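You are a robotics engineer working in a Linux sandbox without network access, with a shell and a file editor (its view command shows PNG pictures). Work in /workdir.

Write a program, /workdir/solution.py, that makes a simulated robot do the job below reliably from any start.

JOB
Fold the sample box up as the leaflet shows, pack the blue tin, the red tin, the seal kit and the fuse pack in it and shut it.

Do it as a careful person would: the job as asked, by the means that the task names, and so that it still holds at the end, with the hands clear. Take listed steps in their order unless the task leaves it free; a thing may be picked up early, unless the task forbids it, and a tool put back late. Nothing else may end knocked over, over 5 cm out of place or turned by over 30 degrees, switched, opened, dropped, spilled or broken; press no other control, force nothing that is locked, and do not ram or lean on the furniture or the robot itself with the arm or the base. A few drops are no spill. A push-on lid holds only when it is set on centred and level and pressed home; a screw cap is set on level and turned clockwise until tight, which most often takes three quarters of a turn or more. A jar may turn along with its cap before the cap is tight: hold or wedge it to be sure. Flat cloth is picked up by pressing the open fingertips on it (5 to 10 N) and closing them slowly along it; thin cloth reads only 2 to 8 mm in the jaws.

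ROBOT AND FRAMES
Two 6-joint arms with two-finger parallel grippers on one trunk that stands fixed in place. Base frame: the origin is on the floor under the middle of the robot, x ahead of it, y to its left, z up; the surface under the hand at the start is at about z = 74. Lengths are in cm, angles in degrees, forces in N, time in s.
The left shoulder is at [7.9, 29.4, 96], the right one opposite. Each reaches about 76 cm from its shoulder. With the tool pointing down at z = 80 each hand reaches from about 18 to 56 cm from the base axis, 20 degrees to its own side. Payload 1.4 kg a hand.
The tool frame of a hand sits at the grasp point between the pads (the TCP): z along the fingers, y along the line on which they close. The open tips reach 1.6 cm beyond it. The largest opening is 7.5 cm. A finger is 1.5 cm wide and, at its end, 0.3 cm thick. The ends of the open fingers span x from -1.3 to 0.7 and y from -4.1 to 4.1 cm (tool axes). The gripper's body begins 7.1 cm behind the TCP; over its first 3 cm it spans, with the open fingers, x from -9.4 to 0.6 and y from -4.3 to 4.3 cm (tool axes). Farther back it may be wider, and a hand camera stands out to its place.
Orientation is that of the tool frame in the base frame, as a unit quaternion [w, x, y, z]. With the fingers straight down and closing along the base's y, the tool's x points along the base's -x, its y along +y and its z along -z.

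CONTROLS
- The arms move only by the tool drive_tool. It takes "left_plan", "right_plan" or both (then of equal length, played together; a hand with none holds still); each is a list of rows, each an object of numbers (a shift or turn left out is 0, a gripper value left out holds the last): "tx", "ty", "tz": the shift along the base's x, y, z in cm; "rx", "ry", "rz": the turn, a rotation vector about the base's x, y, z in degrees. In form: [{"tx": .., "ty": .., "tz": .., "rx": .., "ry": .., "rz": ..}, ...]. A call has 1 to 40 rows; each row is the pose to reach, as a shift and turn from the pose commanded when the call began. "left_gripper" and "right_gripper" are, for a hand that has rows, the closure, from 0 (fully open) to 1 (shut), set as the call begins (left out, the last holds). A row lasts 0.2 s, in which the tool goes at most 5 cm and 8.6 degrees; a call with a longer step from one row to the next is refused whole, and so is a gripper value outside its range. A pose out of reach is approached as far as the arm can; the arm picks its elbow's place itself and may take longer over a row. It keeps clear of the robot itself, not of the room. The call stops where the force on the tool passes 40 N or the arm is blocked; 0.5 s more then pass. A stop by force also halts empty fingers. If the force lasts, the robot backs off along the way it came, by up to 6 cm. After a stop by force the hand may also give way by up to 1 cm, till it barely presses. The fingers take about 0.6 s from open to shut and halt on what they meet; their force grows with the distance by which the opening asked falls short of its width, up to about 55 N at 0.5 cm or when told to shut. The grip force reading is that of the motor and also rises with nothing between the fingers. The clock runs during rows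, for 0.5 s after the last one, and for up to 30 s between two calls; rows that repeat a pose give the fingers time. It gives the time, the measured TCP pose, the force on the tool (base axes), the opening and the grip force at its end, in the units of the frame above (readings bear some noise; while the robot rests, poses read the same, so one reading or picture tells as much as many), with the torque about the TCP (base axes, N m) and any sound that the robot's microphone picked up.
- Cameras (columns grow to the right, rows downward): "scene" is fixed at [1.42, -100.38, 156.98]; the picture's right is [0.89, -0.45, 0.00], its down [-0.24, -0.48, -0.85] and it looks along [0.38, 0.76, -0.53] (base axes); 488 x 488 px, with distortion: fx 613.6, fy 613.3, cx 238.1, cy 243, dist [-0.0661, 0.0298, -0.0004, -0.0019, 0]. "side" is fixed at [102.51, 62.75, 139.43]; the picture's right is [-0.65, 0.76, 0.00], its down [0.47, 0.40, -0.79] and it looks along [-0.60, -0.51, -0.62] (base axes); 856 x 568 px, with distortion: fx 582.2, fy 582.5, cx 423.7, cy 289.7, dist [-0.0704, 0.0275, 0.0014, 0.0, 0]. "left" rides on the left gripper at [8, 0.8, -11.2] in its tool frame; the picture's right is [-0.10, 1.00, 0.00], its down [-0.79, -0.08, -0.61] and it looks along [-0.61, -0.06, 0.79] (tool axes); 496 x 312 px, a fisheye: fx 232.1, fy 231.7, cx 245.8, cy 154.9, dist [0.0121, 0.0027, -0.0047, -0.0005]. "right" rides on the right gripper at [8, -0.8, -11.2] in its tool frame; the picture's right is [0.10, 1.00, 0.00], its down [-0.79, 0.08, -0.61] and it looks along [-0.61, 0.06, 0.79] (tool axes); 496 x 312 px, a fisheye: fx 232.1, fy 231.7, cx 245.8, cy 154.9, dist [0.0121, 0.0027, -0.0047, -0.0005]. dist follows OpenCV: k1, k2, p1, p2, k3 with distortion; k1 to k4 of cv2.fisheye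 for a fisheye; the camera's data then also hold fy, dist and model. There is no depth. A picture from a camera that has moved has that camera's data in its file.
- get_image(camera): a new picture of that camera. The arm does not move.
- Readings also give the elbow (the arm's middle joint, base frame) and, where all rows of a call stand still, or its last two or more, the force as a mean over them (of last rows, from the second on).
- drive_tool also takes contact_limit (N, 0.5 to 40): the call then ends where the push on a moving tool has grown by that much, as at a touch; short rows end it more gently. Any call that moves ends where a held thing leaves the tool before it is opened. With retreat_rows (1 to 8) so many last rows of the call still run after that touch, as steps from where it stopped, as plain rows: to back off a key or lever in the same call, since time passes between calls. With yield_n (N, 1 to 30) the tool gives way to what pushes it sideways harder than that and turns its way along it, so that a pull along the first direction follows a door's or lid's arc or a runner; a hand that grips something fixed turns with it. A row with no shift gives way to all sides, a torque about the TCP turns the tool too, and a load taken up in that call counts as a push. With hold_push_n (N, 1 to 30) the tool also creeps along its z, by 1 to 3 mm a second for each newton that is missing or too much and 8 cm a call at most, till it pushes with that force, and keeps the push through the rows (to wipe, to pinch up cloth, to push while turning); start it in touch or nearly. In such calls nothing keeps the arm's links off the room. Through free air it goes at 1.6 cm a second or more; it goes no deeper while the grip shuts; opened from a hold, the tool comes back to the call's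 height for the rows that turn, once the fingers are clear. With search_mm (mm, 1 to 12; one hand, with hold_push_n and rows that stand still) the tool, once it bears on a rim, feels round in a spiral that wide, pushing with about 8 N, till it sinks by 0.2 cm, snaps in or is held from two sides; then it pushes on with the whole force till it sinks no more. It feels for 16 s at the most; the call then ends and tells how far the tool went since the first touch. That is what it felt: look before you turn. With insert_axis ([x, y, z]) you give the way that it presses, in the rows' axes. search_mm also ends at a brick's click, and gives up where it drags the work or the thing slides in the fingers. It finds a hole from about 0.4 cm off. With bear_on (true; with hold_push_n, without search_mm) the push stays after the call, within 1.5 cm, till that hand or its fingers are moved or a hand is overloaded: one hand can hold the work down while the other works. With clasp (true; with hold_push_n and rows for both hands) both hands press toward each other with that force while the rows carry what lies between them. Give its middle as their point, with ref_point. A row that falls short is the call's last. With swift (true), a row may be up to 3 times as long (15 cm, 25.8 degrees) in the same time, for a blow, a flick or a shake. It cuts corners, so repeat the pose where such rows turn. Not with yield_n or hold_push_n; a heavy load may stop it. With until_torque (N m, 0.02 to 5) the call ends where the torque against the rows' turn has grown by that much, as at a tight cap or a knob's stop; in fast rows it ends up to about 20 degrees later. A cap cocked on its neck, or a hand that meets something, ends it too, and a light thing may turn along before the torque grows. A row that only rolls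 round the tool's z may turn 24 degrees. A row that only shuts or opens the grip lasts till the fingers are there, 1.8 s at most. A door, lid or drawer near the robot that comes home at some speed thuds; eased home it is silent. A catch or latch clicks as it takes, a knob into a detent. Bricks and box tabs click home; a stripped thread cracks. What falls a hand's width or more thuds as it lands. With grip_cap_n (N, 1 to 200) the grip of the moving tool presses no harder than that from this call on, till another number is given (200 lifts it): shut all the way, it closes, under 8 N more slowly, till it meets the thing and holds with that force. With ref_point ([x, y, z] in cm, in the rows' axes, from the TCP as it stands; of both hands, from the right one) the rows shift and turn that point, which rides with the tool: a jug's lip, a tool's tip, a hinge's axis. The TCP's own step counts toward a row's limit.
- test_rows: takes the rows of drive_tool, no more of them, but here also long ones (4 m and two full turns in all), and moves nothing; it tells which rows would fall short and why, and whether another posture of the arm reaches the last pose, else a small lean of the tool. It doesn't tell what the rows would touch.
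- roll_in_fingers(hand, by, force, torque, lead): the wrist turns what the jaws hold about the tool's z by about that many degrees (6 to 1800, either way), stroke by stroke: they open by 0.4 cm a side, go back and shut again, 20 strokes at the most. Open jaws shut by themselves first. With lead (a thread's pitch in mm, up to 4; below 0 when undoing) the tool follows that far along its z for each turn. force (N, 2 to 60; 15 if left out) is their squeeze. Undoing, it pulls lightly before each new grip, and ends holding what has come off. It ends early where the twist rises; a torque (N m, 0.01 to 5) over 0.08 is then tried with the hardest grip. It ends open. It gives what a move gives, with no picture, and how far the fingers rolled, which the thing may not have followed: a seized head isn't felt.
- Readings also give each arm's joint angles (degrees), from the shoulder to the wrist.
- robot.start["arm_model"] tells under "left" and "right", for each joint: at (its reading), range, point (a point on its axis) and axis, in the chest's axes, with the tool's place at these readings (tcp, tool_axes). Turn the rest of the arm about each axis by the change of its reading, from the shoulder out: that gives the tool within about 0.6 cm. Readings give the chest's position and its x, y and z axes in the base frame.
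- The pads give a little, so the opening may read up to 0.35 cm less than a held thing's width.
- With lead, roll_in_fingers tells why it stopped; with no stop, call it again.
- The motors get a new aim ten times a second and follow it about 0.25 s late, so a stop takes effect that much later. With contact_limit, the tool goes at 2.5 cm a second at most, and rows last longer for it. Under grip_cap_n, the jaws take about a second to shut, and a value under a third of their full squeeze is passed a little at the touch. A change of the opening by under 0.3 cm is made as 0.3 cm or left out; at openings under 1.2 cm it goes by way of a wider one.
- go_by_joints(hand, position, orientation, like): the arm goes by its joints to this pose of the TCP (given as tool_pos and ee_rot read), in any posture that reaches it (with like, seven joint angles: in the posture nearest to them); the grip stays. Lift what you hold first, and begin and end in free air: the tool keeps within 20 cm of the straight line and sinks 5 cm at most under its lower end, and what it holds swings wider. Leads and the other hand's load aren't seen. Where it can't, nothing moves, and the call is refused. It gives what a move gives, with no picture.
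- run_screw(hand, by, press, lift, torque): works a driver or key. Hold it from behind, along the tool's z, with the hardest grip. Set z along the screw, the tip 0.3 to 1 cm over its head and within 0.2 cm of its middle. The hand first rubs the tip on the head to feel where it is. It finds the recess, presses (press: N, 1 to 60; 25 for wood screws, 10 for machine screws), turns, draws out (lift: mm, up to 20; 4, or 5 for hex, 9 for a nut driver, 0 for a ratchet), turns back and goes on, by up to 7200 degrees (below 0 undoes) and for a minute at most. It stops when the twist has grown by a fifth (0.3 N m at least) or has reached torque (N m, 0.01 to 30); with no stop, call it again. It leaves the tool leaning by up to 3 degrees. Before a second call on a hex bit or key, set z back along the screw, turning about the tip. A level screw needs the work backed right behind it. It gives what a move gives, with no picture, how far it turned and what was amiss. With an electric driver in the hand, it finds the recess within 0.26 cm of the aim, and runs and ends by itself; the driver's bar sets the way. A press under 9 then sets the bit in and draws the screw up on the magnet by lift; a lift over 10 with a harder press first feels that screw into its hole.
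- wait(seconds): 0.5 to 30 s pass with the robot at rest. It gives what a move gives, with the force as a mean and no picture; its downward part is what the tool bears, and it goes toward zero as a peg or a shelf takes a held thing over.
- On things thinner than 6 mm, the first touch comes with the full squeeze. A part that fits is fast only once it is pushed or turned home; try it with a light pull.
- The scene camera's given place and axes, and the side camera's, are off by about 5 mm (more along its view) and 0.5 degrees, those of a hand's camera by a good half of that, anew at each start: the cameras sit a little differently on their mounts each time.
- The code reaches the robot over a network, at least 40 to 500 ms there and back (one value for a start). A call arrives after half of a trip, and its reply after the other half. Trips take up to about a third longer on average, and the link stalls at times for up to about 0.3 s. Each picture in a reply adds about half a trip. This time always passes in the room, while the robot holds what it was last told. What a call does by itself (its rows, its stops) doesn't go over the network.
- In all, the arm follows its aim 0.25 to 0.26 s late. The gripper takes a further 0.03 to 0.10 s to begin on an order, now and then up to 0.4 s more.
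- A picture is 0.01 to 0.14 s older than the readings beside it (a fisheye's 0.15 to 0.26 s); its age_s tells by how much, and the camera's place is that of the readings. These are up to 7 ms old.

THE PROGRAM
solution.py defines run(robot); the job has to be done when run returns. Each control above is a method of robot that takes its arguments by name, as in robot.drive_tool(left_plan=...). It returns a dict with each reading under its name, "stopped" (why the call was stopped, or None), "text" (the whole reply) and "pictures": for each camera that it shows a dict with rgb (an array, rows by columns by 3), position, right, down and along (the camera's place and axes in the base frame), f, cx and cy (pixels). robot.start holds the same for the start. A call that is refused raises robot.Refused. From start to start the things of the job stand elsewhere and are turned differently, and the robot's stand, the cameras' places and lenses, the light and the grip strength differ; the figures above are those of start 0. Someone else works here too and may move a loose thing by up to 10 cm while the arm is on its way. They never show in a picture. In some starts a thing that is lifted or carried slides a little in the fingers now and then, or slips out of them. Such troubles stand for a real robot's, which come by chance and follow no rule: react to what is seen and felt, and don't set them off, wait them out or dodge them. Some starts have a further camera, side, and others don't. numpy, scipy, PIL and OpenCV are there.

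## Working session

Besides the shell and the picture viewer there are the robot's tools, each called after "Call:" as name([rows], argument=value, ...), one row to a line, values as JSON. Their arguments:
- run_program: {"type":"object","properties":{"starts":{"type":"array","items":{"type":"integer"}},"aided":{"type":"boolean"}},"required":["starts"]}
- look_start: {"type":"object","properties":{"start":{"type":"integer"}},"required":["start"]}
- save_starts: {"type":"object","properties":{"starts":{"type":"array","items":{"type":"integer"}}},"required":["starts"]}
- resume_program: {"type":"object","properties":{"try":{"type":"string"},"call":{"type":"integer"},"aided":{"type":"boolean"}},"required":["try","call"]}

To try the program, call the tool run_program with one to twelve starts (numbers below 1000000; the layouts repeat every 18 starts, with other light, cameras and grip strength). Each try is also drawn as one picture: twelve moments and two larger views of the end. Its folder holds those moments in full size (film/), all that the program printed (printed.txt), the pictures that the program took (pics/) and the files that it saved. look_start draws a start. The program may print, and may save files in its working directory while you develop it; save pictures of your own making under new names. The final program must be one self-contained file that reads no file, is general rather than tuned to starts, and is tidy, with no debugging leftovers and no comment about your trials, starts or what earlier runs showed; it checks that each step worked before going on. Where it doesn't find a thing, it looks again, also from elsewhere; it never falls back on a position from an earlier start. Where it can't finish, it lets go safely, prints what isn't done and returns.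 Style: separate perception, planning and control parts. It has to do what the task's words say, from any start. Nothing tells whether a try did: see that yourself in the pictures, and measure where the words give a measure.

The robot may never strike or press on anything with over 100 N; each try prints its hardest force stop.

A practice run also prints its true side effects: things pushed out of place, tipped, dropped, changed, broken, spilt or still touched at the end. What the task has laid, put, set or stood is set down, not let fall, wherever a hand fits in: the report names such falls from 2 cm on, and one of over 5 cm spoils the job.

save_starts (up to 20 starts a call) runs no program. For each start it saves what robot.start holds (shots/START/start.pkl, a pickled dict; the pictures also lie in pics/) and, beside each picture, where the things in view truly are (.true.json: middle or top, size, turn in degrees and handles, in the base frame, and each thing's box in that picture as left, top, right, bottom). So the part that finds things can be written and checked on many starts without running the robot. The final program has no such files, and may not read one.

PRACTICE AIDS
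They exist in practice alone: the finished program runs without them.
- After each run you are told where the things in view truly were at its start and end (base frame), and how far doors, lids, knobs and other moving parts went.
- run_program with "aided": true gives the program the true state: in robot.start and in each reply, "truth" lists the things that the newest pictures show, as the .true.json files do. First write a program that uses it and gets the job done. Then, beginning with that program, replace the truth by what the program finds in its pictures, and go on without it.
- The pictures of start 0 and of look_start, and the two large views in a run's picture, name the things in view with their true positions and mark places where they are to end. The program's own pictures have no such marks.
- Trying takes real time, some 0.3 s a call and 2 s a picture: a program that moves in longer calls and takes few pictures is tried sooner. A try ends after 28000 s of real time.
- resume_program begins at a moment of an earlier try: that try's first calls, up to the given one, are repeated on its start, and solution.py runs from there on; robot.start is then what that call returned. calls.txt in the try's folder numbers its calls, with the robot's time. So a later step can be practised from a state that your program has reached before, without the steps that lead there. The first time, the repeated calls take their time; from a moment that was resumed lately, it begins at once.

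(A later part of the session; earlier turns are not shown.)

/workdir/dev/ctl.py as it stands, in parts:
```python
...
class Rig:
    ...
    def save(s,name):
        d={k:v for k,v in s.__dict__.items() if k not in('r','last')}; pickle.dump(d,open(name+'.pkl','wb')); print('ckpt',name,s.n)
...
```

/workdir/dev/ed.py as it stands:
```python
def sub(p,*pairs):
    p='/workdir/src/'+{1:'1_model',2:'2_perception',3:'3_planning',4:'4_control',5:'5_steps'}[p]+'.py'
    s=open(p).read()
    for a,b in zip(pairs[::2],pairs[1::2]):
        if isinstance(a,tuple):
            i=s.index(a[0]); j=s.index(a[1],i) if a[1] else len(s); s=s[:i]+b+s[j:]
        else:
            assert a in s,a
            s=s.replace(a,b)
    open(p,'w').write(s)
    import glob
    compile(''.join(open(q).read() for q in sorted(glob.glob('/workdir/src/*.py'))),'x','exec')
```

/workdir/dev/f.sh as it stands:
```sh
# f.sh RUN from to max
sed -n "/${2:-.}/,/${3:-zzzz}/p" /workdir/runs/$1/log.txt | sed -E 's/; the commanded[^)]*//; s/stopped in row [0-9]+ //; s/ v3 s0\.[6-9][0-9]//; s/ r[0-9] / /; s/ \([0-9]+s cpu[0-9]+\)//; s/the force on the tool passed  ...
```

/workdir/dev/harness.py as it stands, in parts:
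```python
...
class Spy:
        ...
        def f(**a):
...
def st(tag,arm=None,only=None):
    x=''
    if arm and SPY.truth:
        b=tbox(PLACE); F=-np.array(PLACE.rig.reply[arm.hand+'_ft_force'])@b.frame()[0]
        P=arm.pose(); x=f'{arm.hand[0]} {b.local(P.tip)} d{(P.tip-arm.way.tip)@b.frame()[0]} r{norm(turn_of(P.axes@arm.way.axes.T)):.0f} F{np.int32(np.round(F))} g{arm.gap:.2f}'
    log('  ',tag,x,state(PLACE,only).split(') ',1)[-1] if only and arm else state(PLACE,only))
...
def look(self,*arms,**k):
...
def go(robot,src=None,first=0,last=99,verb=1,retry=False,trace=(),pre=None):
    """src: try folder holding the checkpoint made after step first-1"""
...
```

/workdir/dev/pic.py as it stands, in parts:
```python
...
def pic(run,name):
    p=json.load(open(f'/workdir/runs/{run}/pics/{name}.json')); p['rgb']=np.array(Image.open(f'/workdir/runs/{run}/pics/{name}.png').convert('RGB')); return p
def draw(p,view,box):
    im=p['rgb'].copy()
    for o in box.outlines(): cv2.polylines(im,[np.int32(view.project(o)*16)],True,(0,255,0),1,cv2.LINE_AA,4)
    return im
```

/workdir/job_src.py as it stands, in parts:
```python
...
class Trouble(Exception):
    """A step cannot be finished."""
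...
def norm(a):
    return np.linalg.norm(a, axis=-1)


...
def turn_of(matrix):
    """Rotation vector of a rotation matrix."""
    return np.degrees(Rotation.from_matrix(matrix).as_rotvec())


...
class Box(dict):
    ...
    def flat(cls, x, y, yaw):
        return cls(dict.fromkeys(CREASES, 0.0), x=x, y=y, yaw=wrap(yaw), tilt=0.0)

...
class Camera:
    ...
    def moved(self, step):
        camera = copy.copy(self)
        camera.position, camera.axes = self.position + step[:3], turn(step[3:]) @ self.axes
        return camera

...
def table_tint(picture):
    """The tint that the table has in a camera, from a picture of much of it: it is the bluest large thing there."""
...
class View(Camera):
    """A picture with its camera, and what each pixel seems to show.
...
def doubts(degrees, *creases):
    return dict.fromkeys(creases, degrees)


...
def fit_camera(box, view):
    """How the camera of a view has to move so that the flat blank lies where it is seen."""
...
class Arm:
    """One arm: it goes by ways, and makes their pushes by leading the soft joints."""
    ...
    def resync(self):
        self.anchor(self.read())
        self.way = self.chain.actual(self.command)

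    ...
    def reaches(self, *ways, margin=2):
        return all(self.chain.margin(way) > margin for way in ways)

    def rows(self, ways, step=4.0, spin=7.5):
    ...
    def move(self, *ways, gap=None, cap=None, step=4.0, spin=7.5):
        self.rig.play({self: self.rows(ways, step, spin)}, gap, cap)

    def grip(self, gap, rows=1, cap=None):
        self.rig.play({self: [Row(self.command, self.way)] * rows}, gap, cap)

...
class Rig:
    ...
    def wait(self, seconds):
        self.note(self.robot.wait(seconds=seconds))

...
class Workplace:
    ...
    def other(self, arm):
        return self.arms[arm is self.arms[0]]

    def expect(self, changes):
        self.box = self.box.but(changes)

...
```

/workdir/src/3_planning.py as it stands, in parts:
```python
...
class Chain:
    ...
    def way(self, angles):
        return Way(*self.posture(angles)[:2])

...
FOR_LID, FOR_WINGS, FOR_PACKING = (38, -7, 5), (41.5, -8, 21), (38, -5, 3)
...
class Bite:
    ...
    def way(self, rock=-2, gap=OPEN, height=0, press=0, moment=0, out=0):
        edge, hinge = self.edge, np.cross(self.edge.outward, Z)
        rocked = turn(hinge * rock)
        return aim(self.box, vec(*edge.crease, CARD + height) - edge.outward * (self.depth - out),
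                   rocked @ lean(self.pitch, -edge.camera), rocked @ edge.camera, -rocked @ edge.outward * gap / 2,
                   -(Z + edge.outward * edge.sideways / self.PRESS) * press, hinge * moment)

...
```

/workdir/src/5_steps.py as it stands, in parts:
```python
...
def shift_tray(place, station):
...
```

```bash
cd /workdir; sh dev/f.sh 129_start34 . zzz 50 150; grep calib -A1 runs/128_start34/log.txt
```

```text
 look 378 v2 s0.75 e(1.0,-0.3,-0) at(35.8,-3.2,-3)
 382 r [-2.8 -11.3 6.4] d[0.1 0.2 0.3] F[0 2 4] g5.64 f88 t3 i2 ffe 89 nfe 89 fs 83
 383 r [-2.9 -10.7 6.6] d[0 0.4 0.2] F[0 3 0] g5.89 f91 t10 i8 ffe 91 nfe 90 fs 83
 384 r [-2.9 -9.9 6.3] d[0 0.2 0.4] F[3 5 -3] g5.92 f91 t20 i12 ffe 92 nfe 92 fs 83
 385 r [-2.8 -9 5.5] d[0.1 0.2 0.4] F[1 3 -7] g5.95 f91 t40 i13 ffe 94 nfe 93 fs 83
 386 r [-3 -13.5 6.9] d[-0.1 -0.2 -0.4] F[-1 -1 1] g5.92 f72 t20 i3 ffe 86 nfe 88 fs 83
 387 r [-3 -10.7 6.4] d[-0.2 -1.1 -0.3] F[3 3 -3] g5.92 f90 t28 i5 ffe 92 nfe 90 fs 83
 388 r [-3 -9.6 5.1] d[-0.1 -1 0 ] F[3 1 -10] g5.95 f90 t58 i11 ffe 97 nfe 90 fs 84
 389 r [-2.9 -9.5 3.4] d[-0 -1.1 -0.2] F[0 1 -10] g5.95 f90 t97 i12 ffe 93 nfe 90 fs 90
 390 r [-3 -9.5 3.1] d[-0.1 -1 0.5] F[1 3 -14] g5.95 f91 t99 i19 ffe 92 nfe 90 fs 90
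 391 r [-2.8 -8.7 2.4] d[0.1 -0.5 0.1] F[-1 -2 -5] g4.93 f90 t98 i37 ffe 91 nfe 90 fs 90
 392 r [-2.8 -8.2 1.6] d[0.1 -0.1 0.1] F[3 1 -4] g4.37 f90 t98 i45 ffe 90 nfe 90 fs 90
 393 r [-2.8 -8.5 1.5] d[0.1 0.7 0.1] F[5 2 0] g2.20 f89 t96 i63 ffe 90 nfe 90 fs 90
 394 r [-2.7 -8.5 1.5] d[0.2 0.7 0.1] F[2 0 -3] g2.20 f89 t96 i64 ffe 90 nfe 90 fs 90
 395 r [-2.8 -8.5 1.5] d[0.1 0.6 0.1] F[-4 -2 -2] g1.64 f89 t79 i89 ffe 90 nfe 90 fs 89
FAIL 8 roll the front wall over n 395 Trouble('the inner wall does not lie against the front wall') (35.8,-3.1,-3) f89 t79 i89 fs 89 ffe 90 fbe 82 ns 
['roll_front:1758']
 calib [[0.8 -1.3 1.2 1 1.9 0.8]
 [-0.9 0.1 -0.2 4.4 0.6 2.5]] [[0.05, 0.34, 0.0, -0.2, -0.06, -0.07], [0.46, -0.07, -0.2, 0.12, 0.11, 0.12]] misfit 0.82 [5, 5]
```

```bash
cd /workdir; head -30 runs/128_start30/calls.txt | cut -c1-60 | tr '\n' ';'; ls runs/128_start30/pics | head -24 | tr '\n' ' '; sed -n 396,408p runs/128_start34/calls.txt | tr '\n' ';'; cat dev/pic.py; grep -n "^def \|^class " src/2_perception.py
```

```text
1 0.5 s test_rows;2 4.3 s drive_tool;3 4.8 s test_rows;4 7.0 s drive_tool;5 7.5 s get_image;6 8.3 s get_image;7 9.1 s get_image;8 9.9 s get_image;9 12.9 s test_rows;10 17.5 s drive_tool;11 18.0 s get_image;12 19.0 s test_rows;13 22.6 s drive_tool;14 23.1 s get_image;15 24.0 s test_rows;16 28.1 s drive_tool;17 28.6 s get_image;18 29.5 s test_rows;19 32.3 s drive_tool;20 32.9 s get_image;21 33.8 s test_rows;22 36.6 s drive_tool;23 37.1 s get_image;24 38.1 s test_rows;25 43.2 s drive_tool;26 44.4 s drive_tool;27 44.9 s get_image;28 45.8 s get_image;29 46.7 s get_image;30 47.5 s get_image;000_left.json 000_left.png 000_right.json 000_right.png 000_scene.json 000_scene.png 000_side.json 000_side.png 006_scene.json 006_scene.png 007_side.json 007_side.png 008_right.json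 008_right.png 009_left.json 009_left.png 013_right.json 013_right.png 017_right.json 017_right.png 021_right.json 021_right.png 025_right.json 025_right.png 396 531.5 s drive_tool;397 532.9 s drive_tool;398 534.1 s drive_tool;399 535.5 s drive_tool;400 535.6 s test_rows;401 540.2 s drive_tool;402 541.4 s drive_tool;403 541.5 s test_rows;404 546.1 s drive_tool;405 546.1 s get_image;406 546.2 s get_image;407 546.4 s get_image;408 549.5 s test_rows;import sys; sys.path.insert(0,'/workdir/dev')
from harness import *
import json
from PIL import Image
def pic(run,name):
    p=json.load(open(f'/workdir/runs/{run}/pics/{name}.json')); p['rgb']=np.array(Image.open(f'/workdir/runs/{run}/pics/{name}.png').convert('RGB')); return p
def draw(p,view,box):
    im=p['rgb'].copy()
    for o in box.outlines(): cv2.polylines(im,[np.int32(view.project(o)*16)],True,(0,255,0),1,cv2.LINE_AA,4)
    return im
5:class Camera:
36:def tints(rgb):
42:def table_tint(picture):
51:class View(Camera):
99:def on_grid(points):
104:def sample(image, pixels):
110:def paint(shape, polygons):
117:def cells_under(outlines):
121:def distance_to(mask):
126:def climb(state, score, steps, halvings=3):
149:def doubts(degrees, *creases):
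153:def overlap(box, views):
159:def search_box(box, views, spread):
173:def _edges():
186:def place_points(box, points, panels):
192:def match_outline(box, view, reach):
222:def refine_box(box, views, spread, expected=None, reaches=(8, 5, 3, 3)):
252:def fit_box(box, views, spread):
262:def fit_camera(box, view):
279:def fit_mount(view, position, axes):
299:def find_blank(views):
320:def thing_votes(view, name, box):
327:def packed_votes(view, name):
337:def disc(inner, outer):
343:def spot_thing(name, views, box, near=None):
359:def fit_thing(thing, views, votes):
376:def find_thing(name, views, box, near=None):
383:def find_packed(name, view, box):
394:def find_table(views, box, things):
410:def find_furniture(top):
```

```bash
cd /workdir; sed -n '36,96p;150,317p' src/2_perception.py; ls runs/128_start30/pics | grep png | sed -n 9,30p | tr '\n' ' '
```

```text
def tints(rgb):
    """Warmth, greenness and brightness of each pixel. A colour cast only shifts the first two."""
    red, green, blue = np.log(rgb + 8).transpose(2, 0, 1)
    return red - blue, green - (red + blue) / 2, rgb.max(2)


def table_tint(picture):
    """The tint that the table has in a camera, from a picture of much of it: it is the bluest large thing there."""
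    middle = GRID[(abs(GRID[..., 0] - 39) < 12) & (abs(GRID[..., 1]) < 55)]
    pixels = Camera(picture).project(middle)
    seen = np.stack([sample(image, pixels) for image in tints(picture['rgb'].astype(np.float32))], 1)
    seen = seen[seen[:, 2] > 90]
    return np.median(seen[seen[:, 0] <= np.percentile(seen[:, 0], 30)], 0) + (0.03, 0, 0)


class View(Camera):
    """A picture with its camera, and what each pixel seems to show.

    slack tells how far the camera's place (cm) and direction (degrees) may be off.
    """

    def __init__(self, picture, slack):
        super().__init__(picture)
        self.slack = np.repeat(slack, 3)
        rgb = cv2.GaussianBlur(picture['rgb'].astype(np.float32), (0, 0), 0.7)
        (warmth, greenness, value), table = tints(rgb), picture['table']
        alike = (abs(warmth - table[0]) < 0.16) & (abs(greenness - table[1]) < 0.06) & (value > 80)
        if alike.sum() > 1500:
            table = [np.median(a[alike]) for a in (warmth, greenness, value)]
        self.warmth, self.greenness, self.value = warmth - table[0], greenness - table[1], value / table[2]
        shade = np.clip(self.warmth - 0.8, 0, 0.5)
        self.card = (self.value > 0.4 - 0.6 * shade) & (self.warmth > 0.5) & (abs(self.greenness - 0.05 - shade / 4) < 0.11)
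        self.table = (self.value > 0.4) & (abs(self.warmth) < 0.2) & (abs(self.greenness) < 0.06)
        bare = self.table | (self.value > 0.15) & (self.warmth < 0.08)
        self.lit = (self.value > 0.4) | self.card | bare
        self.label = (self.value > 1) & (abs(self.warmth - 0.35) < 0.2)
        self.contrast = (rgb[..., 0] - rgb[..., 2]) / table[2]
        self.card_votes = (1.3 * self.card - 0.7 * bare - 0.3 * self.lit).astype(np.float32)[::2, ::2].copy()

    def from_above(self, image, height):
        """An image of this view laid over the grid of the table, as if all it shows were at that height."""
        return sample(image, self.project(GRID + Z * height))

    def cover(self, outlines, scale=1):
        """The pixels that these outlines cover."""
        pixels = np.split(self.project(np.vstack(outlines)) / scale, np.cumsum([len(o) for o in outlines])[:-1])
        return paint(self.lit[::scale, ::scale].shape, pixels)

    def colour(self, name):
        """The pixels that have the colour of a thing."""
        warmth, greenness = self.warmth, self.greenness
        return (self.value > 0.3) & {
            'blue tin': (warmth + 2 * greenness < -0.27) & (warmth < -0.08),
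            'red tin': (warmth > 0.5) & (greenness < -0.1),
            'seal kit': (greenness > 0.13) & (warmth < 0.55) & (warmth + greenness > 0.25),
            'fuse pack': (warmth > 0.55) & (greenness > 0.02)}[name]


CELL = 0.5
GRID = np.stack(np.meshgrid(np.arange(8, 90, CELL), np.arange(-72, 72, CELL), [TABLE], indexing='ij'), -1)[:, :, 0]
WITHIN_REACH = np.clip((74 - norm(abs(GRID[..., :2]) - (7.9, 29.4))) / 12, 0, 1) * (abs(GRID[..., 1]) < 66)
    return dict.fromkeys(creases, degrees)


def overlap(box, views):
    """How well the box covers the card in the views."""
    outlines = box.outlines()
    return sum(cv2.sumElems(view.card_votes * view.cover(outlines, 2))[0] for view in views)


def search_box(box, views, spread):
    """Coarse search for the place and for the angles that are in doubt; spread gives the doubt of each."""
    def score(other):
        return overlap(other, views) - 3 * sum(((other[name] - box[name]) / spread[name]) ** 2 for name in spread)

    steps = {name: min(doubt, 4 if name in 'xy' else 8) for name, doubt in spread.items()}
    found = climb(box, score, {name: step for name, step in steps.items() if name not in CREASES}, 2)[0]
    for name in 2 * [name for name in CREASES if spread.get(name, 0) > 8]:
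        angles = box[name] + np.arange(-2.5 * spread[name], 2.5 * spread[name], 5)
        least = -60 if 'ear' in name.split() else -3
        found = max([found] + [found.but({name: a}) for a in angles if least < a < 130], key=score)
    return climb(found, score, steps, 2)[0]


def _edges():
    points, directions, panels = [], [], []
    for index, panel in enumerate(PANELS.values()):
        p, d = along_outline(panel.outline, 0.7)
        middle = (p + np.roll(p, -1, 0)) / 2
        points, directions, panels = points + [middle], directions + [d], panels + [index] * len(p)
    return np.vstack(points), np.vstack(directions), np.array(panels)


EDGE_POINTS, EDGE_DIRECTIONS, EDGE_PANELS = _edges()
Matches = namedtuple('Matches', 'points panels normals pixels expected')


def place_points(box, points, panels):
    frames = box.panel_frames()
    axes, origins = np.array([f[0] for f in frames])[panels], np.array([f[1] for f in frames])[panels]
    return np.einsum('nij,nj->ni', axes, points) + origins


def match_outline(box, view, reach):
    """For points on the box's outline in a view, the nearby pixels where the card really ends."""
    def pixels_of(points):
        return view.project(place_points(box, points, EDGE_PANELS))

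    middle = pixels_of(EDGE_POINTS)
    normals = unit(pixels_of(EDGE_POINTS + 0.1 * EDGE_DIRECTIONS) - middle)[:, ::-1] * [1, -1]
    covered = view.cover(box.outlines())
    ahead, behind = (sample(covered, middle + normals * side * 2.5) for side in (1, -1))
    normals *= np.where(ahead < behind, 1, -1)[:, None]
    face = np.sign(((pixels_of(EDGE_POINTS + Z * CARD / 2) - middle) * normals).sum(1))
    points = EDGE_POINTS + Z * CARD / 2 * face[:, None]
    pixels = pixels_of(points)
    free = (abs(ahead - behind) > 0.9) & (sample(covered, pixels + 5 * normals) < 0.1)
    keep = free & (sample(view.lit, pixels + 3 * normals) > 0.9) & (sample(view.lit, pixels - 3 * normals) > 0.9)
    points, panels, normals, pixels = points[keep], EDGE_PANELS[keep], normals[keep], pixels[keep]
    if not keep.any():
        return Matches(points, panels, normals, pixels, 0)
    offsets = np.arange(-reach - 3, reach + 3.1, 0.5)
    line = pixels[:, None] + normals[:, None] * offsets[:, None]
    contrast, card, lit = (sample(image, line) for image in (view.contrast, view.card, view.lit))
    drop = contrast[:, 4:-8] - contrast[:, 8:-4]
    drop *= (card[:, :-12] > 0.5) & (card[:, 12:] < 0.5) & (lit[:, 12:] > 0.9) & (lit[:, 9:-3] > 0.9)
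    best = np.clip((drop / (1 + 0.5 * (offsets[6:-6] / reach) ** 2)).argmax(1), 1, drop.shape[1] - 2)
    before, peak, after = (drop[np.arange(len(best)), best + i] for i in (-1, 0, 1))
    good = (peak > 0.08) & (peak >= np.maximum(before, after))
    shift = offsets[6:-6][best] + 0.25 * (before - after) / np.minimum(before - 2 * peak + after, -1e-6)
    return Matches(points[good], panels[good], normals[good], (pixels + normals * shift[:, None])[good], len(good))


def refine_box(box, views, spread, expected=None, reaches=(8, 5, 3, 3)):
    """Fit the box's outline to the views, letting each camera move within its slack."""
    names, count = list(spread), len(spread)
    stiffness = np.concatenate([list(spread.values())] + [view.slack for view in views]) ** -2.0
    prior = np.r_[[(expected or box)[name] for name in names], np.zeros(6 * len(views))]
    state = np.r_[[box[name] for name in names], np.zeros(6 * len(views))]

    def unpack(state):
        return box.but(zip(names, state)), [v.moved(m) for v, m in zip(views, state[count:].reshape(-1, 6))]

    def misses(state):
        guess, cameras = unpack(state)
        return np.concatenate([((view.project(place_points(guess, m.points, m.panels)) - m.pixels) * m.normals).sum(1)
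                               for view, m in zip(cameras, matches)])

    for reach in reaches:
        guess, cameras = unpack(state)
        matches = [match_outline(guess, view, reach) for view in cameras]
        miss = misses(state)
        slope = np.stack([(misses(state + 0.02 * e) - miss) / 0.02 for e in np.eye(len(state))], 1)
        for _ in range(4):
            weight = 0.5 / (1 + (miss * 4 / reach) ** 2)
            information = slope.T @ (slope * weight[:, None])
            step = np.linalg.solve(information + np.diag(stiffness), slope.T @ (weight * miss) + stiffness * (state - prior))
            state, miss = state - step, miss - slope @ step
    doubt = dict(zip(names, np.sqrt(np.diag(np.linalg.inv(information + np.diag(stiffness))))))
    support = (abs(miss) < 1.5).sum() / max(40, sum(m.expected for m in matches))
    return Fit(unpack(state)[0], doubt, state[count:].reshape(-1, 6), information, support)


def fit_box(box, views, spread):
    """The best fit of the box, tried from several angles of each crease that is in great doubt."""
    fit = refine_box(search_box(box, views, spread), views, spread, box)
    for name in [name for name in CREASES if spread.get(name, 0) > 20]:
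        starts = [fit.box.but({name: angle}) for angle in range(0, 121, 20) if 12 < abs(angle - fit.box[name]) < 2 * spread[name]]
        fits = [refine_box(start, views, spread, box) for start in starts]
        fit = max([fit] + fits, key=lambda other: other.support + 0.01 * (other is fit))
    return fit


def fit_camera(box, view):
    """How the camera of a view has to move so that the flat blank lies where it is seen."""
    seen, _ = climb(box, lambda other: overlap(other, [view]), {'x': 2, 'y': 2, 'yaw': 3}, 2)
    spin = vec(0, 0, box['yaw'] - seen['yaw'])
    shift = box.world(NONE) + turn(spin) @ (view.position - seen.world(NONE)) - view.position
    loose = view.moved(np.r_[shift, spin])
    loose.slack = np.repeat((2.0, 6.0), 3)
    fit = refine_box(box, [loose], {}, reaches=(20, 14, 9, 6, 4, 3, 3))
    total = turn_of(turn(fit.moves[0, 3:]) @ turn(spin))
    return fit._replace(moves=np.r_[shift + fit.moves[0, :3], total])


FINGER_EDGES = [((0.5, 4.1, 1.12), (0, 1, 0.2)), ((0.5, 4.185, 0.72), (0, 1, 0.2)), ((0.5, 4.295, 0.12), (0, 1, 0.2)),
                ((0.5, 4.4, -0.48), (0, 1, 0.2)), ((0.5, 4.53, -1), (0, 1, 0.25)), ((0.05, 3.8, 1.43), (0, -1, 0.25)),
                ((-0.67, 3.8, 1.19), (0, -1, 0.2)), ((-1.17, 3.8, 0.69), (0, -1, 0.15))] + 3 * [((0.5, 3.94, 1.58), (0, 0, 1))]


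def fit_mount(view, position, axes):
    """How far a hand's camera sits from its given place (tool axes), from the outline of the open fingers."""
    edges = np.array([np.array(edge) * [1, side, 1] for side in (1, -1) for edge in FINGER_EDGES]) @ axes.T
    points = edges[:, 0] + position
    brightness = np.clip(view.value, 0.28, 0.72)
    pixels = view.project(points)
    normals = unit(view.project(points + 0.05 * edges[:, 1]) - pixels)
    slopes = np.stack([(view.project(points - 0.01 * axis) - pixels) / 0.01 for axis in axes.T], -1)
    shifts = np.mgrid[-0.9:0.91:0.06, -0.9:0.91:0.06, -0.9:0.91:0.06].reshape(3, -1).T
    moved = pixels + np.einsum('pik,gk->gpi', slopes, shifts)
    shift = shifts[(sample(brightness, moved + 1.2 * normals) - sample(brightness, moved - 1.2 * normals)).sum(1).argmax()]
    offsets = np.arange(-3, 3.1, 0.25)
    for _ in range(3):
        line = view.project(points - axes @ shift)[:, None] + normals[:, None] * offsets[:, None]
        rise = np.clip(np.diff(sample(brightness, line)), 0, None) ** 2
        misses = rise @ (offsets[1:] - 0.125) / (rise.sum(1) + 1e-9)
        shift = shift + np.linalg.lstsq(np.einsum('pi,pik->pk', normals, slopes), misses, rcond=None)[0]
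    return shift


def find_blank(views):
    """Where the flat blank lies, from views in which it may be anywhere."""
    votes = sum(view.from_above(1.0 * view.card - view.table - 0.3 * (view.lit & ~view.card), CARD) for view in views)
    votes = np.clip(votes, -1, 1)
    best = None
    for yaw in range(0, 360, 4):
        shape = paint((161, 161), [o[:, 1::-1] / CELL + 80 for o in Box.flat(0, 0, yaw).outlines()])
        rim = cv2.dilate(shape, np.ones((7, 7))) - shape
        score = cv2.filter2D(votes, -1, shape.astype(np.float32) - rim, borderType=cv2.BORDER_CONSTANT)
        cell = np.unravel_index(score.argmax(), score.shape)
        if best is None or score[cell] > best[0]:
            best = score[cell], Box.flat(*GRID[cell][:2], yaw)
    spread = {'x': 3, 'y': 3, 'yaw': 6}
    middle = best[1].world(V * 7.8)
    about = Box.flat(*(2 * middle - best[1].world(NONE))[:2], best[1]['yaw'] + 180)
    return max((refine_box(box, views, spread, reaches=(20, 14, 9, 6, 4, 3)) for box in (best[1], about)),
               key=lambda fit: fit.support)


013_right.png 017_right.png 021_right.png 025_right.png 029_right.png 034_scene.png 035_side.png 036_right.png 037_left.png 041_right.png 045_right.png 049_right.png 053_right.png 057_right.png 066_left.png 070_left.png 074_left.png 077_left.png 081_left.png 086_scene.png 087_side.png 090_right.png 
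```

```bash
cd /workdir; mkdir -p /tmp/w; cd /tmp/w; cat > /tmp/t.py <<'EOF'
import sys; sys.path.insert(0,'/workdir/dev')
from pic import *
run='128_start30'
box=Box.flat(45.6,-13.4,23)
t=table_tint(pic(run,'000_right'))
ims=[]
for n in ['013','017','021','025','029','041','045','049','053','057']:
    p=pic(run,n+'_right'); p['table']=t; v=View(p,(1,3)); f=fit_camera(box,v); print(n,round(f.support,2),f.moves)
    if len(ims)<6: ims.append(draw(p,v.moved(f.moves),box))
Image.fromarray(np.vstack([np.hstack(ims[:3]),np.hstack(ims[3:])])).save('/tmp/w/a.png')
EOF
python3 /tmp/t.py
```

```text
013 0.82 [ 0.6 -0.1  0.3 -2.7  2.3 -0.3]
017 0.14 [ 0.4 -2.4 -0.   0.7  2.4 -0.8]
021 0.35 [ 0.4 -0.1  0.3 -2.1  2.9  0.2]
025 0.0 [ 12.6  -1.5   0.    0.    0.  -48. ]
029 0.82 [ 0.7 -0.3  0.2 -2.7  2.   0.3]
041 0.62 [ 0.6 -0.1  0.4 -2.7  2.4 -0.3]
045 0.01 [ 1.   4.4  0.  -0.6  0.1 15.2]
049 0.48 [ 0.5 -0.   0.3 -2.1  3.2  0. ]
053 0.81 [ 0.2 -0.3  0.1 -2.7  2.1 -0.7]
057 0.79 [ 0.6 -0.4  0.1 -2.8  1.9  0.4]
```

View /tmp/w/a.png

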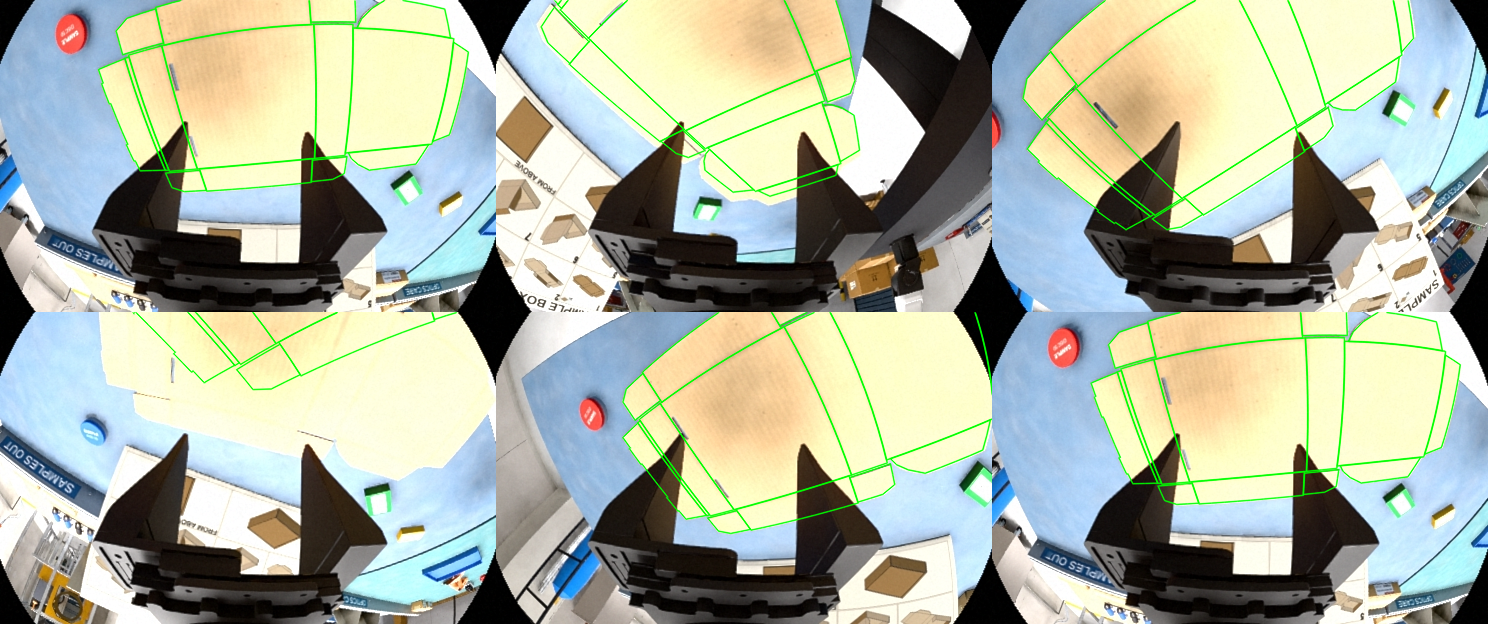

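```bash
cd /tmp/w; cat > /tmp/t.py <<'EOF'
import sys; sys.path.insert(0,'/workdir/dev')
from pic import *
run='128_start30'
t=table_tint(pic(run,'000_right')); print(t.round(2).tolist())
for n,pts in (('025',[(250,60),(150,70),(400,100),(440,60),(330,110),(60,60),(230,160),(180,230),(250,240),(490,20)]),('017',[(120,80),(300,160),(200,100),(50,230),(410,80),(100,150)])):
    p=pic(run,n+'_right'); p['table']=t; v=View(p,(1,3))
    b=cv2.GaussianBlur(p['rgb'].astype(np.float32),(0,0),.7)
    for x,y in pts: print(n,(x,y),b[y,x].round().tolist(),'%.2f %.2f %.2f'%(v.warmth[y,x],v.greenness[y,x],v.value[y,x]),v.card[y,x],'c%.2f'%v.contrast[y,x])
EOF
python3 /tmp/t.py; cat /workdir/dev/t1.py
```

```text
[-0.3, 0.01, 202.99]
025 (250, 60) [255.0, 251.0, 186.0] 0.56 0.11 1.00 True c0.27
025 (150, 70) [254.0, 254.0, 226.0] 0.37 0.03 1.00 False c0.11
025 (400, 100) [255.0, 255.0, 222.0] 0.39 0.04 1.00 False c0.13
025 (440, 60) [254.0, 255.0, 217.0] 0.41 0.05 1.00 False c0.15
025 (330, 110) [255.0, 254.0, 230.0] 0.35 0.02 1.00 False c0.10
025 (60, 60) [188.0, 229.0, 254.0] -0.03 0.01 1.00 False c-0.26
025 (230, 160) [207.0, 238.0, 255.0] 0.06 0.00 1.00 False c-0.19
025 (180, 230) [152.0, 130.0, 101.0] 0.64 0.01 0.60 True c0.20
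025 (250, 240) [246.0, 242.0, 231.0] 0.32 -0.01 0.97 False c0.06
025 (490, 20) [0.0, 1.0, 0.0] 0.26 -0.01 0.00 False c0.00
017 (120, 80) [255.0, 255.0, 219.0] 0.40 0.06 1.01 False c0.14
017 (300, 160) [229.0, 225.0, 190.0] 0.43 0.06 0.90 False c0.15
017 (200, 100) [254.0, 254.0, 206.0] 0.45 0.09 1.00 False c0.19
017 (50, 230) [202.0, 179.0, 150.0] 0.53 0.01 0.80 True c0.21
017 (410, 80) [34.0, 30.0, 28.0] 0.42 -0.04 0.14 False c0.03
017 (100, 150) [170.0, 197.0, 228.0] -0.03 -0.01 0.90 False c-0.23
import sys; sys.path.insert(0,'/workdir/dev')
from pic import *
from multiprocessing import Pool
def one(d):
    s=pickle.load(open(f'/workdir/shots/{d}/start.pkl','rb')); t={}
    for f in glob.glob(f'/workdir/shots/{d}/pics/*.true.json'):
        j=json.load(open(f))
        for x in (j if isinstance(j,list) else j['things']): t[x['name']]=x
    ps={k:dict(p,table=table_tint(p)) for k,p in s['pictures'].items()}
    vs={k:View(p,(1.,3.) if k in('left','right') else (.6,.5)) for k,p in ps.items()}
    views=list(vs.values()); f=find_blank(views); b=f.box; tb=t['sample box']
    views=[v.moved(m) for v,m in zip(views,f.moves)]; out=[]; bad=0
    for n in THINGS:
        x=find_thing(n,views,b); e=9 if x is None else norm(x.foot[:2]-t[n]['centre'][:2]) if n in t else -1
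        out.append('%.1f'%e); bad|=e>1.2
    e=vec(b['x']-tb['centre'][0],b['y']-tb['centre'][1],wrap(b['yaw']-tb['yaw'])); sup=[round(fit_camera(b,v).support,2) for v in vs.values()]
    tt=np.array([p['table'] for p in ps.values()])
    if bad or abs(e).max()>1.5 or f.support<.5 or min(sup)<.45 or abs(tt[:,0]+.3).max()>.2: return f"{d} {e} {f.support:.2f} {dict(zip(vs,map(float,sup)))} {out} {tt[:,0].round(2).tolist()}"
cv2.setNumThreads(1)
with Pool(os.cpu_count()) as P:
    for r in P.imap(one,sorted(os.listdir('/workdir/shots'),key=int)):
        if r: print(r)
```

```bash
cd /workdir; cat > /tmp/e.py <<'EOF'
import sys; sys.path.insert(0,'/workdir/dev')
from ed import sub
sub(2, '''        self.table = (self.value > 0.4) & (abs(self.warmth) < 0.2)''','''        glaring = (self.value > 0.85) & (warmth > max(0.07, table[0] + 0.33)) & (greenness > max(0.025, table[1] + 0.015))
        self.card |= glaring & (self.greenness < 0.16)
        self.table = (self.value > 0.4) & (abs(self.warmth) < 0.2)''')
sub(4, '''            elif stopped or 'out of reach' in text:
''','''            elif stopped or 'out of reach' in text and not all(arm.way.resembles(rows[-1].way) for arm, rows in played.items()):
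''','''        """Go through the rows of one or both arms. Card that slides in the fingers doesn't end the move."""''',
'''        """Go through the rows of one or both arms. Card that slides in the fingers or a small shortfall doesn't end the move."""''')
sub(5, '''    arm.grip(0)
    arm.grip(0, cap=60)
''','''    arm.grip(0)
    for count in range(8):
        if count == 4:
            arm.grip(3)
        arm.grip(0, cap=60)
        if arm.gap < 1.1:
            break
        place.rig.wait(2)
''', "min(place.box['flap'], 70)", "np.clip(place.box['flap'], 50, 62)",
'''    shift_tray(place, FOR_WINGS)
''','''    if place.box[name] > 75:
        return
    shift_tray(place, FOR_WINGS)
''','''    shift_tray(place, FOR_PACKING)
''','''    if place.box['flap'] > 45:
        return
    shift_tray(place, FOR_PACKING)
''','''    arm.move(way(place.box['flap'], 8))
''','''    arm.move(*[above for above in (way(place.box['flap'], back) for back in (5, 6.5, 8)) if arm.reaches(above)] or [arm.way])
''')
EOF
sed -n 1,44p src/3_planning.py; sed -n 66,200p src/3_planning.py
```

```text
# =============================================================================
# Planning
# =============================================================================

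TIP = vec(0.6, 0, 1.6)
OPEN = 7.5
DOWN = np.diag([-1.0, 1, -1])
BEAM_FRONT, BEAM_TOP = 16.0, 100.0

# Balls (x, y, z, radius in tool axes) that make up a finger, from its pad, and the rest of a hand.
FINGER_BALLS = np.array([(0.2, 0.2, 1.2, 0.4), (-1, 0.2, 0.6, 0.4), (0, 0.4, -1, 0.7), (-3, 0.3, -1, 0.6),
                         (-5, 0.4, -2.7, 0.7), (-7, 0.4, -4.2, 0.7), (-9, 0.4, -5.6, 0.8), (0, 0.5, -3.5, 1),
                         (-3, 0.3, -4.5, 1.4)])
HAND_BALLS = np.array([(x, y, -8.3, 2.2) for x in (-1.5, -7.3) for y in (-5, 0, 5)] +
                      [(-4.4, 0, -12, 4.5), (-4.4, 0, -17, 4.5), (7.3, 0, -11.5, 2.5), (3, 0, -11, 2)])


class Way(namedtuple('Way', 'position axes force torque', defaults=(NONE, NONE))):
    """A pose of a hand, with the force and the torque that it is to exert there."""

    @property
    def tip(self):
        return self.position + self.axes @ TIP

    def shifted(self, by):
        return self._replace(position=self.position + by)

    def backed(self, by):
        """This pose drawn back along the fingers, exerting nothing."""
        return Way(self.position - self.axes[:, 2] * by, self.axes)

    def toward(self, other, share):
        axes = turn(turn_of(other.axes @ self.axes.T) * share) @ self.axes
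        tip, force, torque = (a + (b - a) * share for a, b in
                              ((self.tip, other.tip), (self.force, other.force), (self.torque, other.torque)))
        return Way(tip - axes @ TIP, axes, force, torque)


def tool_axes(along, camera):
    along = unit(along)
    across = unit(camera - along * (camera @ along))
    return np.stack([across, np.cross(along, across), along], 1)


# --- the arms ----------------------------------------------------------------

Posture = namedtuple('Posture', 'position axes joints spindles')


class Chain:
    """Kinematics of an arm with soft joints, which stand a little off their readings."""

    STIFFNESS = np.radians([80, 80, 80, 10, 10, 10])
    GIVE = vec(0, 0.08, 0, 0.85, 0.4, 0)
    WEIGHTS = 9.81 * vec(0, 1.47, 0.98, 0.47, 0.4, 0.7)

    def __init__(self, start, hand):
        model = start['arm_model'][hand]
        chest, origin = np.array(start['chest axes'], float).T, vec(*start['chest position'])
        used = norm(np.array(model['axis'], float)) > 0.5
        self.rest, self.limits = np.array(model['at'])[used], np.array(model['range'])[used]
        self.joints = np.array(model['point'])[used] @ chest.T + origin
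        self.spindles = unit(np.array(model['axis'])[used] @ chest.T)
        self.position, self.axes = chest @ model['tcp'] + origin, turn(turn_of(chest @ np.array(model['tool_axes']).T))
        self.offsets = np.zeros(6)
        joints = self.joints
        self.heading = atan(*(joints[1] - joints[0])[1::-1])
        ahead = vec(cos(self.heading), sin(self.heading), 0)
        wrist = joints[5] + self.spindles[5] * ((joints[4] - joints[5]) @ self.spindles[5])
        links = np.diff([joints[1], joints[2], joints[3], wrist], axis=0)
        self.wrist, self.lengths = self.axes.T @ (wrist - self.position), norm(links)
        self.slopes = (atan(links @ ahead, links[:, 2]) + [180, 0, 0]) % 360 - [180, 0, 0]
        self.shoulder = (joints[1] - joints[0]) @ ahead

    def posture(self, angles):
        axes, shift, joints, spindles = np.eye(3), NONE, [], []
        for joint, spindle, change in zip(self.joints, self.spindles, angles - self.rest):
            joints.append(axes @ joint + shift)
            spindles.append(axes @ spindle)
            axes = axes @ turn(spindle * change)
            shift = joints[-1] - axes @ joint
        return Posture(axes @ self.position + shift, axes @ self.axes, np.array(joints), np.array(spindles))

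    def way(self, angles):
        return Way(*self.posture(angles)[:2])

    def solve(self, way):
        """Joint angles for a pose, and by how much the arm is too short for it."""
        def between(a, b, about):
            return atan(np.linalg.det([a, b, about]), a @ b)

        wrist = way.position + way.axes @ self.wrist - self.joints[0]
        heading = atan(wrist[1], wrist[0])
        ahead = vec(cos(heading), sin(heading), 0)
        upper, fore, short = self.lengths
        last = atan(way.axes[:, 2] @ ahead, way.axes[2, 2]) % 360
        out = wrist @ ahead - self.shoulder - short * sin(last)
        up = wrist[2] + self.joints[0, 2] - self.joints[1, 2] - short * cos(last)
        span = np.hypot(out, up)
        bend = np.degrees(np.arccos(np.clip((span ** 2 - upper ** 2 - fore ** 2) / (2 * upper * fore), -1, 1)))
        first = atan(out, up) - atan(fore * sin(bend), upper + fore * cos(bend))
        pitches = np.diff(vec(first, first + bend, last) - self.slopes, prepend=0)
        swing, spindles = wrap(heading - self.heading) * self.spindles[0, 2], self.spindles
        left = (turn(spindles[0] * swing) @ turn(spindles[1] * pitches.sum())).T @ way.axes @ self.axes.T
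        angles = self.rest + vec(swing, *pitches, between(spindles[5], left @ spindles[5], spindles[4]),
                                 between(left.T @ spindles[4], spindles[4], spindles[5]))
        angles[5] = wrap(angles[5])
        return angles, max(0, span - upper - fore)

    def torques(self, angles, way):
        """The torques that the arm's weight puts on the joints, and those that the way's push takes."""
        position, axes, joints, spindles = self.posture(angles)
        middles = np.vstack([joints[0], (joints[1:4] + joints[2:5]) / 2, joints[5], position + axes @ (-4.4, 0, -9.5)])
        arms = np.triu(np.ones((6, 6)))[..., None] * (middles - joints[:, None]) * self.WEIGHTS[:, None] / 100
        weight = (np.cross(arms.sum(1), -Z) * spindles).sum(1)
        return weight, ((np.cross((position - joints) / 100, way.force) + way.torque) * spindles).sum(1)

    def actual(self, read, exerting=Way(NONE, DOWN)):
        """Where the hand truly is when it reads as this pose."""
        angles = self.solve(read)[0]
        weight, push = self.torques(angles, exerting)
        return self.way(angles + self.offsets + self.GIVE * (weight - push))

    def drive(self, way):
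        """The motor angles at a way, those to command for its push, and the arm's shortfall."""
        angles, shortfall = self.solve(way)
        weight, push = self.torques(angles, way)
        motors = angles - self.offsets - self.GIVE * (weight - push)
        return motors, motors + push / self.STIFFNESS, shortfall

    def leeway(self, angles):
        return min((angles - self.limits[:, 0]).min(), (self.limits[:, 1] - angles).min(), angles[2] - 12)

    def margin(self, way):
        """How many degrees the arm has to spare for a way; below zero it can't be reached."""
        motors, command, shortfall = self.drive(way)
        rest, lead = self.way(motors), self.way(command)
        strain = min(12.4 - norm(lead.position - rest.position), 22 - norm(turn_of(lead.axes @ rest.axes.T)))
        return min(self.leeway(motors), self.leeway(command), 3 * beam_clearance(hand_balls(lead, OPEN)),
                   10 * strain) - 100 * shortfall

    def balls(self, angles, gap, load=0):
        posture = self.posture(angles)
        elbow, wrist, knuckle = posture.joints[2:5]
        links = np.vstack([np.linspace(elbow, wrist, 5), knuckle])
        return np.vstack([hand_balls(posture, gap, load), np.c_[links, np.full(6, 5.0)]])


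def hand_balls(way, gap, load=0):
    """The balls of a hand in the base frame; load is the radius of a thing that it holds."""
    finger = FINGER_BALLS + (0, gap / 2, 0, 0)
    held = [(-0.5 + (load - 1) * cos(a), (load - 1) * sin(a), 1, 1.1) for a in range(0, 360, 45) if load]
    balls = np.vstack([finger, finger * (1, -1, 1, 1), HAND_BALLS, np.reshape(held, (-1, 4))])
    return np.c_[balls[:, :3] @ way.axes.T + way.position, balls[:, 3]]


def beam_clearance(balls):
    """How far the balls stay from the beam that carries the arms."""
    return np.maximum(balls[:, 0] - balls[:, 3] - BEAM_FRONT, balls[:, 2] - balls[:, 3] - BEAM_TOP).min()


class Room:
    """What an arm has to keep clear of: points, the balls of the other arm, the table and the beam."""

    def __init__(self, points, other):
        self.tree, self.other = cKDTree(points), other

    def around(self, balls):
        apart = norm(balls[:, None, :3] - self.other[:, :3]) - balls[:, 3:] - self.other[:, 3]
        return min((self.tree.query(balls[:, :3])[0] - balls[:, 3]).min(), apart.min() - 2, beam_clearance(balls) + 1)

    def clearance(self, balls):
        return min(self.around(balls), (balls[:, 2] - balls[:, 3]).min() - TABLE)


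def routes(chain, start, goal, room, gap, load=0):
    """Lists of ways that lead from start to goal with room to spare, the shortest first."""
    def clearance(angles):
        return min(room.clearance(chain.balls(angles, gap, load)), chain.leeway(angles) / 2)
```

```bash
cd /workdir; cat >> /tmp/e.py <<'EOF'
sub(3, '''    def toward(self, other, share):
''','''    def resembles(self, other):
        return norm(self.tip - other.tip) < 3 and norm(turn_of(self.axes @ other.axes.T)) < 10

    def toward(self, other, share):
''')
sub(4, ('''            if 'left the tool' in (stopped''','''class Workplace'''),
'''            if 'left the tool' in (stopped or '') and not any(arm.holding for arm in plans):
                done = int(re.search(r'stopped in row (\\d+)', text)[1])
                plans = {arm: arm.rows([row.way for row in rows[done:] or played[arm][-1:]]) for arm, rows in plans.items()}
            elif stopped or not all(arm.way.resembles(rows[-1].way) for arm, rows in played.items()):
                raise Trouble(f'a move was cut short ({stopped or "out of reach"})')
            elif 'out of reach' in text:
                plans = {arm: arm.rows([row.way for row in rows[length:]]) for arm, rows in plans.items()}
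            else:
                plans = {arm: rows[length:] for arm, rows in plans.items()}


''')
EOF
python3 /tmp/e.py; grep -h "TEXT 416" runs/128_start34/log.txt; grep -h "TEXT" runs/12[0-9]_*/log.txt | sed -E 's/^ *TEXT [0-9]+ [0-9.]+ //' | cut -c1-200 | sed -E 's/[0-9.]+/N/g' | sort | uniq -c | sort -rn | head; (python3 dev/t1.py > /tmp/w/t1.txt 2>&1 &) ; sed -n 409,423p runs/128_start34/calls.txt | tr '\n' ';'
```

```text
 TEXT 416 567.3 ['stopped in row 5 (right hand): the held thing left the tool; the commanded pose is now the measured one']
      5 ['stopped in row N (right hand): the held thing left the tool; the commanded pose is now the measured one']
      5 ['heard: click, click']
      1 ['stopped in row N (right hand): the force on the tool passed its limit at N N (the readings are from after the stop); the commanded pose is now the measured one']
      1 ['stopped in row N (left hand): the held thing left the tool; the commanded pose is now the measured one']
      1 ['left SHORT: row N (row N: joint N at its end (N is at the shoulder); short by N cm and N degrees)']
409 554.9 s drive_tool;410 556.5 s drive_tool;411 556.5 s get_image;412 559.3 s drive_tool;413 559.4 s test_rows;414 562.5 s drive_tool;415 565.4 s drive_tool;416 567.3 s drive_tool;417 568.1 s go_by_joints;418 569.1 s drive_tool;419 570.2 s drive_tool;420 571.8 s drive_tool;421 572.8 s drive_tool;422 573.6 s drive_tool;423 574.8 s drive_tool;
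```

```bash
cd /workdir; cat > solution.py <<'EOF'
import sys; sys.path.insert(0,'/workdir/dev')
from harness import go
PRE='''
place.rig.reply=SPY.start; SPY.n=404
for a in place.arms: a.bracing=False; a.resync()
place.expect({'front':90,'top':75,'inner':105,'far side':88,'near side':88,'far front ear':90,'near front ear':90})
place.look(*place.arms,creases=doubts(30,'front','top','inner'))
_r=Arm.resync
def rs(s):
    st('before',PLACE.other(s),['x']); _r(s); st('after',PLACE.other(s),['x'])
Arm.resync=rs
'''
def run(robot):
    go(robot,'128_start34',8,9,trace=['roll_front','sweep','brace'],pre=PRE)
EOF
```

```text
(no output)
```

Call:
resume_program(try="128_start34", call=404, aided=true)

```text
start 34: the program ran to its end; ended at 571 s after 18 calls; force stops 0; side effects: none; picture: runs/130_start34/film.png
truly, at the start (base frame, cm): sample box middle [41.0, -14.6, 74.1], turned 1.0 degrees; blue tin middle [43.6, -42.5, 74.9], turned 35.0 degrees; sample box inside top [41.0, -14.4, 74.3], turned 1.0 degrees; red tin middle [46.3, -52.4, 74.9], turned -19.0 degrees; seal kit middle [61.9, 33.5, 74.9], turned -126.0 degrees; fuse pack middle [29.4, 23.5, 74.9], turned 168.0 degrees; sample box left front ear middle [29.0, -26.4, 74.1], turned to -0.0 degrees (shut 90.0, open 0.0); sample box left lid wing middle [29.6, 8.4, 74.1], turned to 0.0 degrees (shut 90.0, open 0.0); sample box lid middle [40.7, 8.2, 74.1], turned to 0.0 degrees (shut 90.0, open 0.0); sample box front wall middle [41.1, -26.2, 74.1], turned to -0.0 degrees (shut 90.0, open 0.0); sample box wall top middle [41.1, -29.0, 74.1], turned to -0.0 degrees (shut 90.0, open 0.0); sample box left back ear middle [28.7, -3.1, 74.1], turned to 0.0 degrees (shut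 90.0, open 0.0); sample box left side middle [28.8, -14.7, 74.1], turned to 0.0 degrees (shut 90.0, open 0.0); sample box lid flap middle [40.6, 18.8, 74.1], turned to 0.0 degrees (shut 90.0, open 0.0); sample box inner wall middle [41.1, -31.7, 74.1], turned to 0.0 degrees (shut 90.0, open 0.0); sample box back wall middle [40.8, -2.9, 74.1], turned to -0.0 degrees (shut 90.0, open 0.0)
truly, at the end (base frame, cm): sample box middle [35.8, -4.3, 74.2], turned -3.0 degrees; blue tin middle [43.6, -42.5, 74.9], turned 35.0 degrees; sample box inside top [35.8, -4.1, 74.3], turned -3.0 degrees; red tin middle [46.3, -52.4, 74.9], turned -19.0 degrees; seal kit middle [61.9, 33.5, 74.9], turned -126.0 degrees; fuse pack middle [30.3, 41.1, 74.9], turned -147.0 degrees; sample box front wall middle [35.2, -15.0, 76.1], turned to 52.0 degrees (shut 90.0, open 0.0); sample box wall top middle [35.1, -16.4, 78.4], turned to 43.7 degrees (shut 90.0, open 0.0); sample box inner wall middle [35.2, -14.5, 80.2], turned to 44.4 degrees (shut 90.0, open 0.0); sample box left front ear middle [28.4, -12.9, 76.7], turned to 85.5 degrees (shut 90.0, open 0.0); sample box back wall middle [36.4, 7.3, 74.2], turned to -0.0 degrees (shut 90.0, open 0.0); sample box left back ear middle [29.3, 5.3, 76.7], turned to 82.5 degrees (shut 90.0, open 0.0); sample box right front ear middle [42.1, -13.7, 76.7], turned to 85.2 degrees (shut 90.0, open 0.0); sample box right back ear middle [43.3, 4.5, 76.7], turned to 81.5 degrees (shut 90.0, open 0.0); sample box left side middle [26.0, -3.7, 76.6], turned to 87.6 degrees (shut 90.0, open 0.0); sample box right side middle [45.5, -4.9, 76.6], turned to 87.2 degrees (shut 90.0, open 0.0)
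truly, parts that move: sample box left front ear turns from 90 (shut) to 0 (open) degrees: -0 at the start, -0 to 93 on the way, 85.5 at the end; sample box left lid wing turns from 90 (shut) to 0 (open) degrees: 0 at the start, 0 to 0.1 on the way, 0.1 at the end; sample box lid turns from 90 (shut) to 0 (open) degrees: 0 at the start, -0.1 to 0 on the way, -0.1 at the end; sample box front wall turns from 90 (shut) to 0 (open) degrees: -0 at the start, -0 to 90.7 on the way, 52 at the end; sample box wall top turns from 90 (shut) to 0 (open) degrees: -0 at the start, -0 to 98.5 on the way, 43.7 at the end; sample box left back ear turns from 90 (shut) to 0 (open) degrees: 0 at the start, 0 to 82.8 on the way, 82.5 at the end; sample box left side turns from 90 (shut) to 0 (open) degrees: 0 at the start, 0 to 90 on the way, 87.6 at the end; sample box lid flap turns from 90 (shut) to 0 (open) degrees: 0 at the start, 0 to 0.1 on the way, 0.1 at the end
FAIL roll the front wall over
```

```bash
cd /workdir; sh dev/f.sh 130_start34 . zzz 50 150; cat /tmp/w/t1.txt
```

```text
 anchor 405 right 0.8s [0 0 -0] 
 anchor 406 left 0.7s [0 -0 -0] 
 look 409 e(1.5,0.2,-0) at(35.8,-4.2,-3) f51/52 t60/56 i40/43
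 414 l [-2.1 4.8 0.4] d[-0.6 0.4 0.1] F[0 2 -21] g0.00 
 417 r [-3.1 -7.9 3.2] d[-0.1 -0.2 -0.9] F[1 1 -1] g5.80 f57 t56 i43 ffe 85 nfe 86 fs 86
 TEXT 418 570.5 ['(right hand): LEFT
 before l [-1.5 4.3 1 ] d[-0 -0.2 0.7] F[0 0 -1] g0.00 x 36
 418 r [-3.3 -9.6 1.9] d[-0.4 -2 -2.2] r18 F[0 0 0] g4.96 f52 t44 i44 ffe 85 nfe 86 fs 87
FAIL 8 roll the front wall over n 418 NameError("name '_r' is not defined") (35.8,-4.3,-3) f52 t44 i44 fs 87 ffe 85 fbe 82 ns 88 nfe 86 nbe 82
 File "/workdir/dev/harness.py", line 87, in g
 try: return f(s,*a,**k)
 ~^^^^^^^^^^
 File "job_src.py", line 1202, in play
 arm.resync()
 ~~~~~~~~~~^^
 File "<string>", line 8, in rs
```

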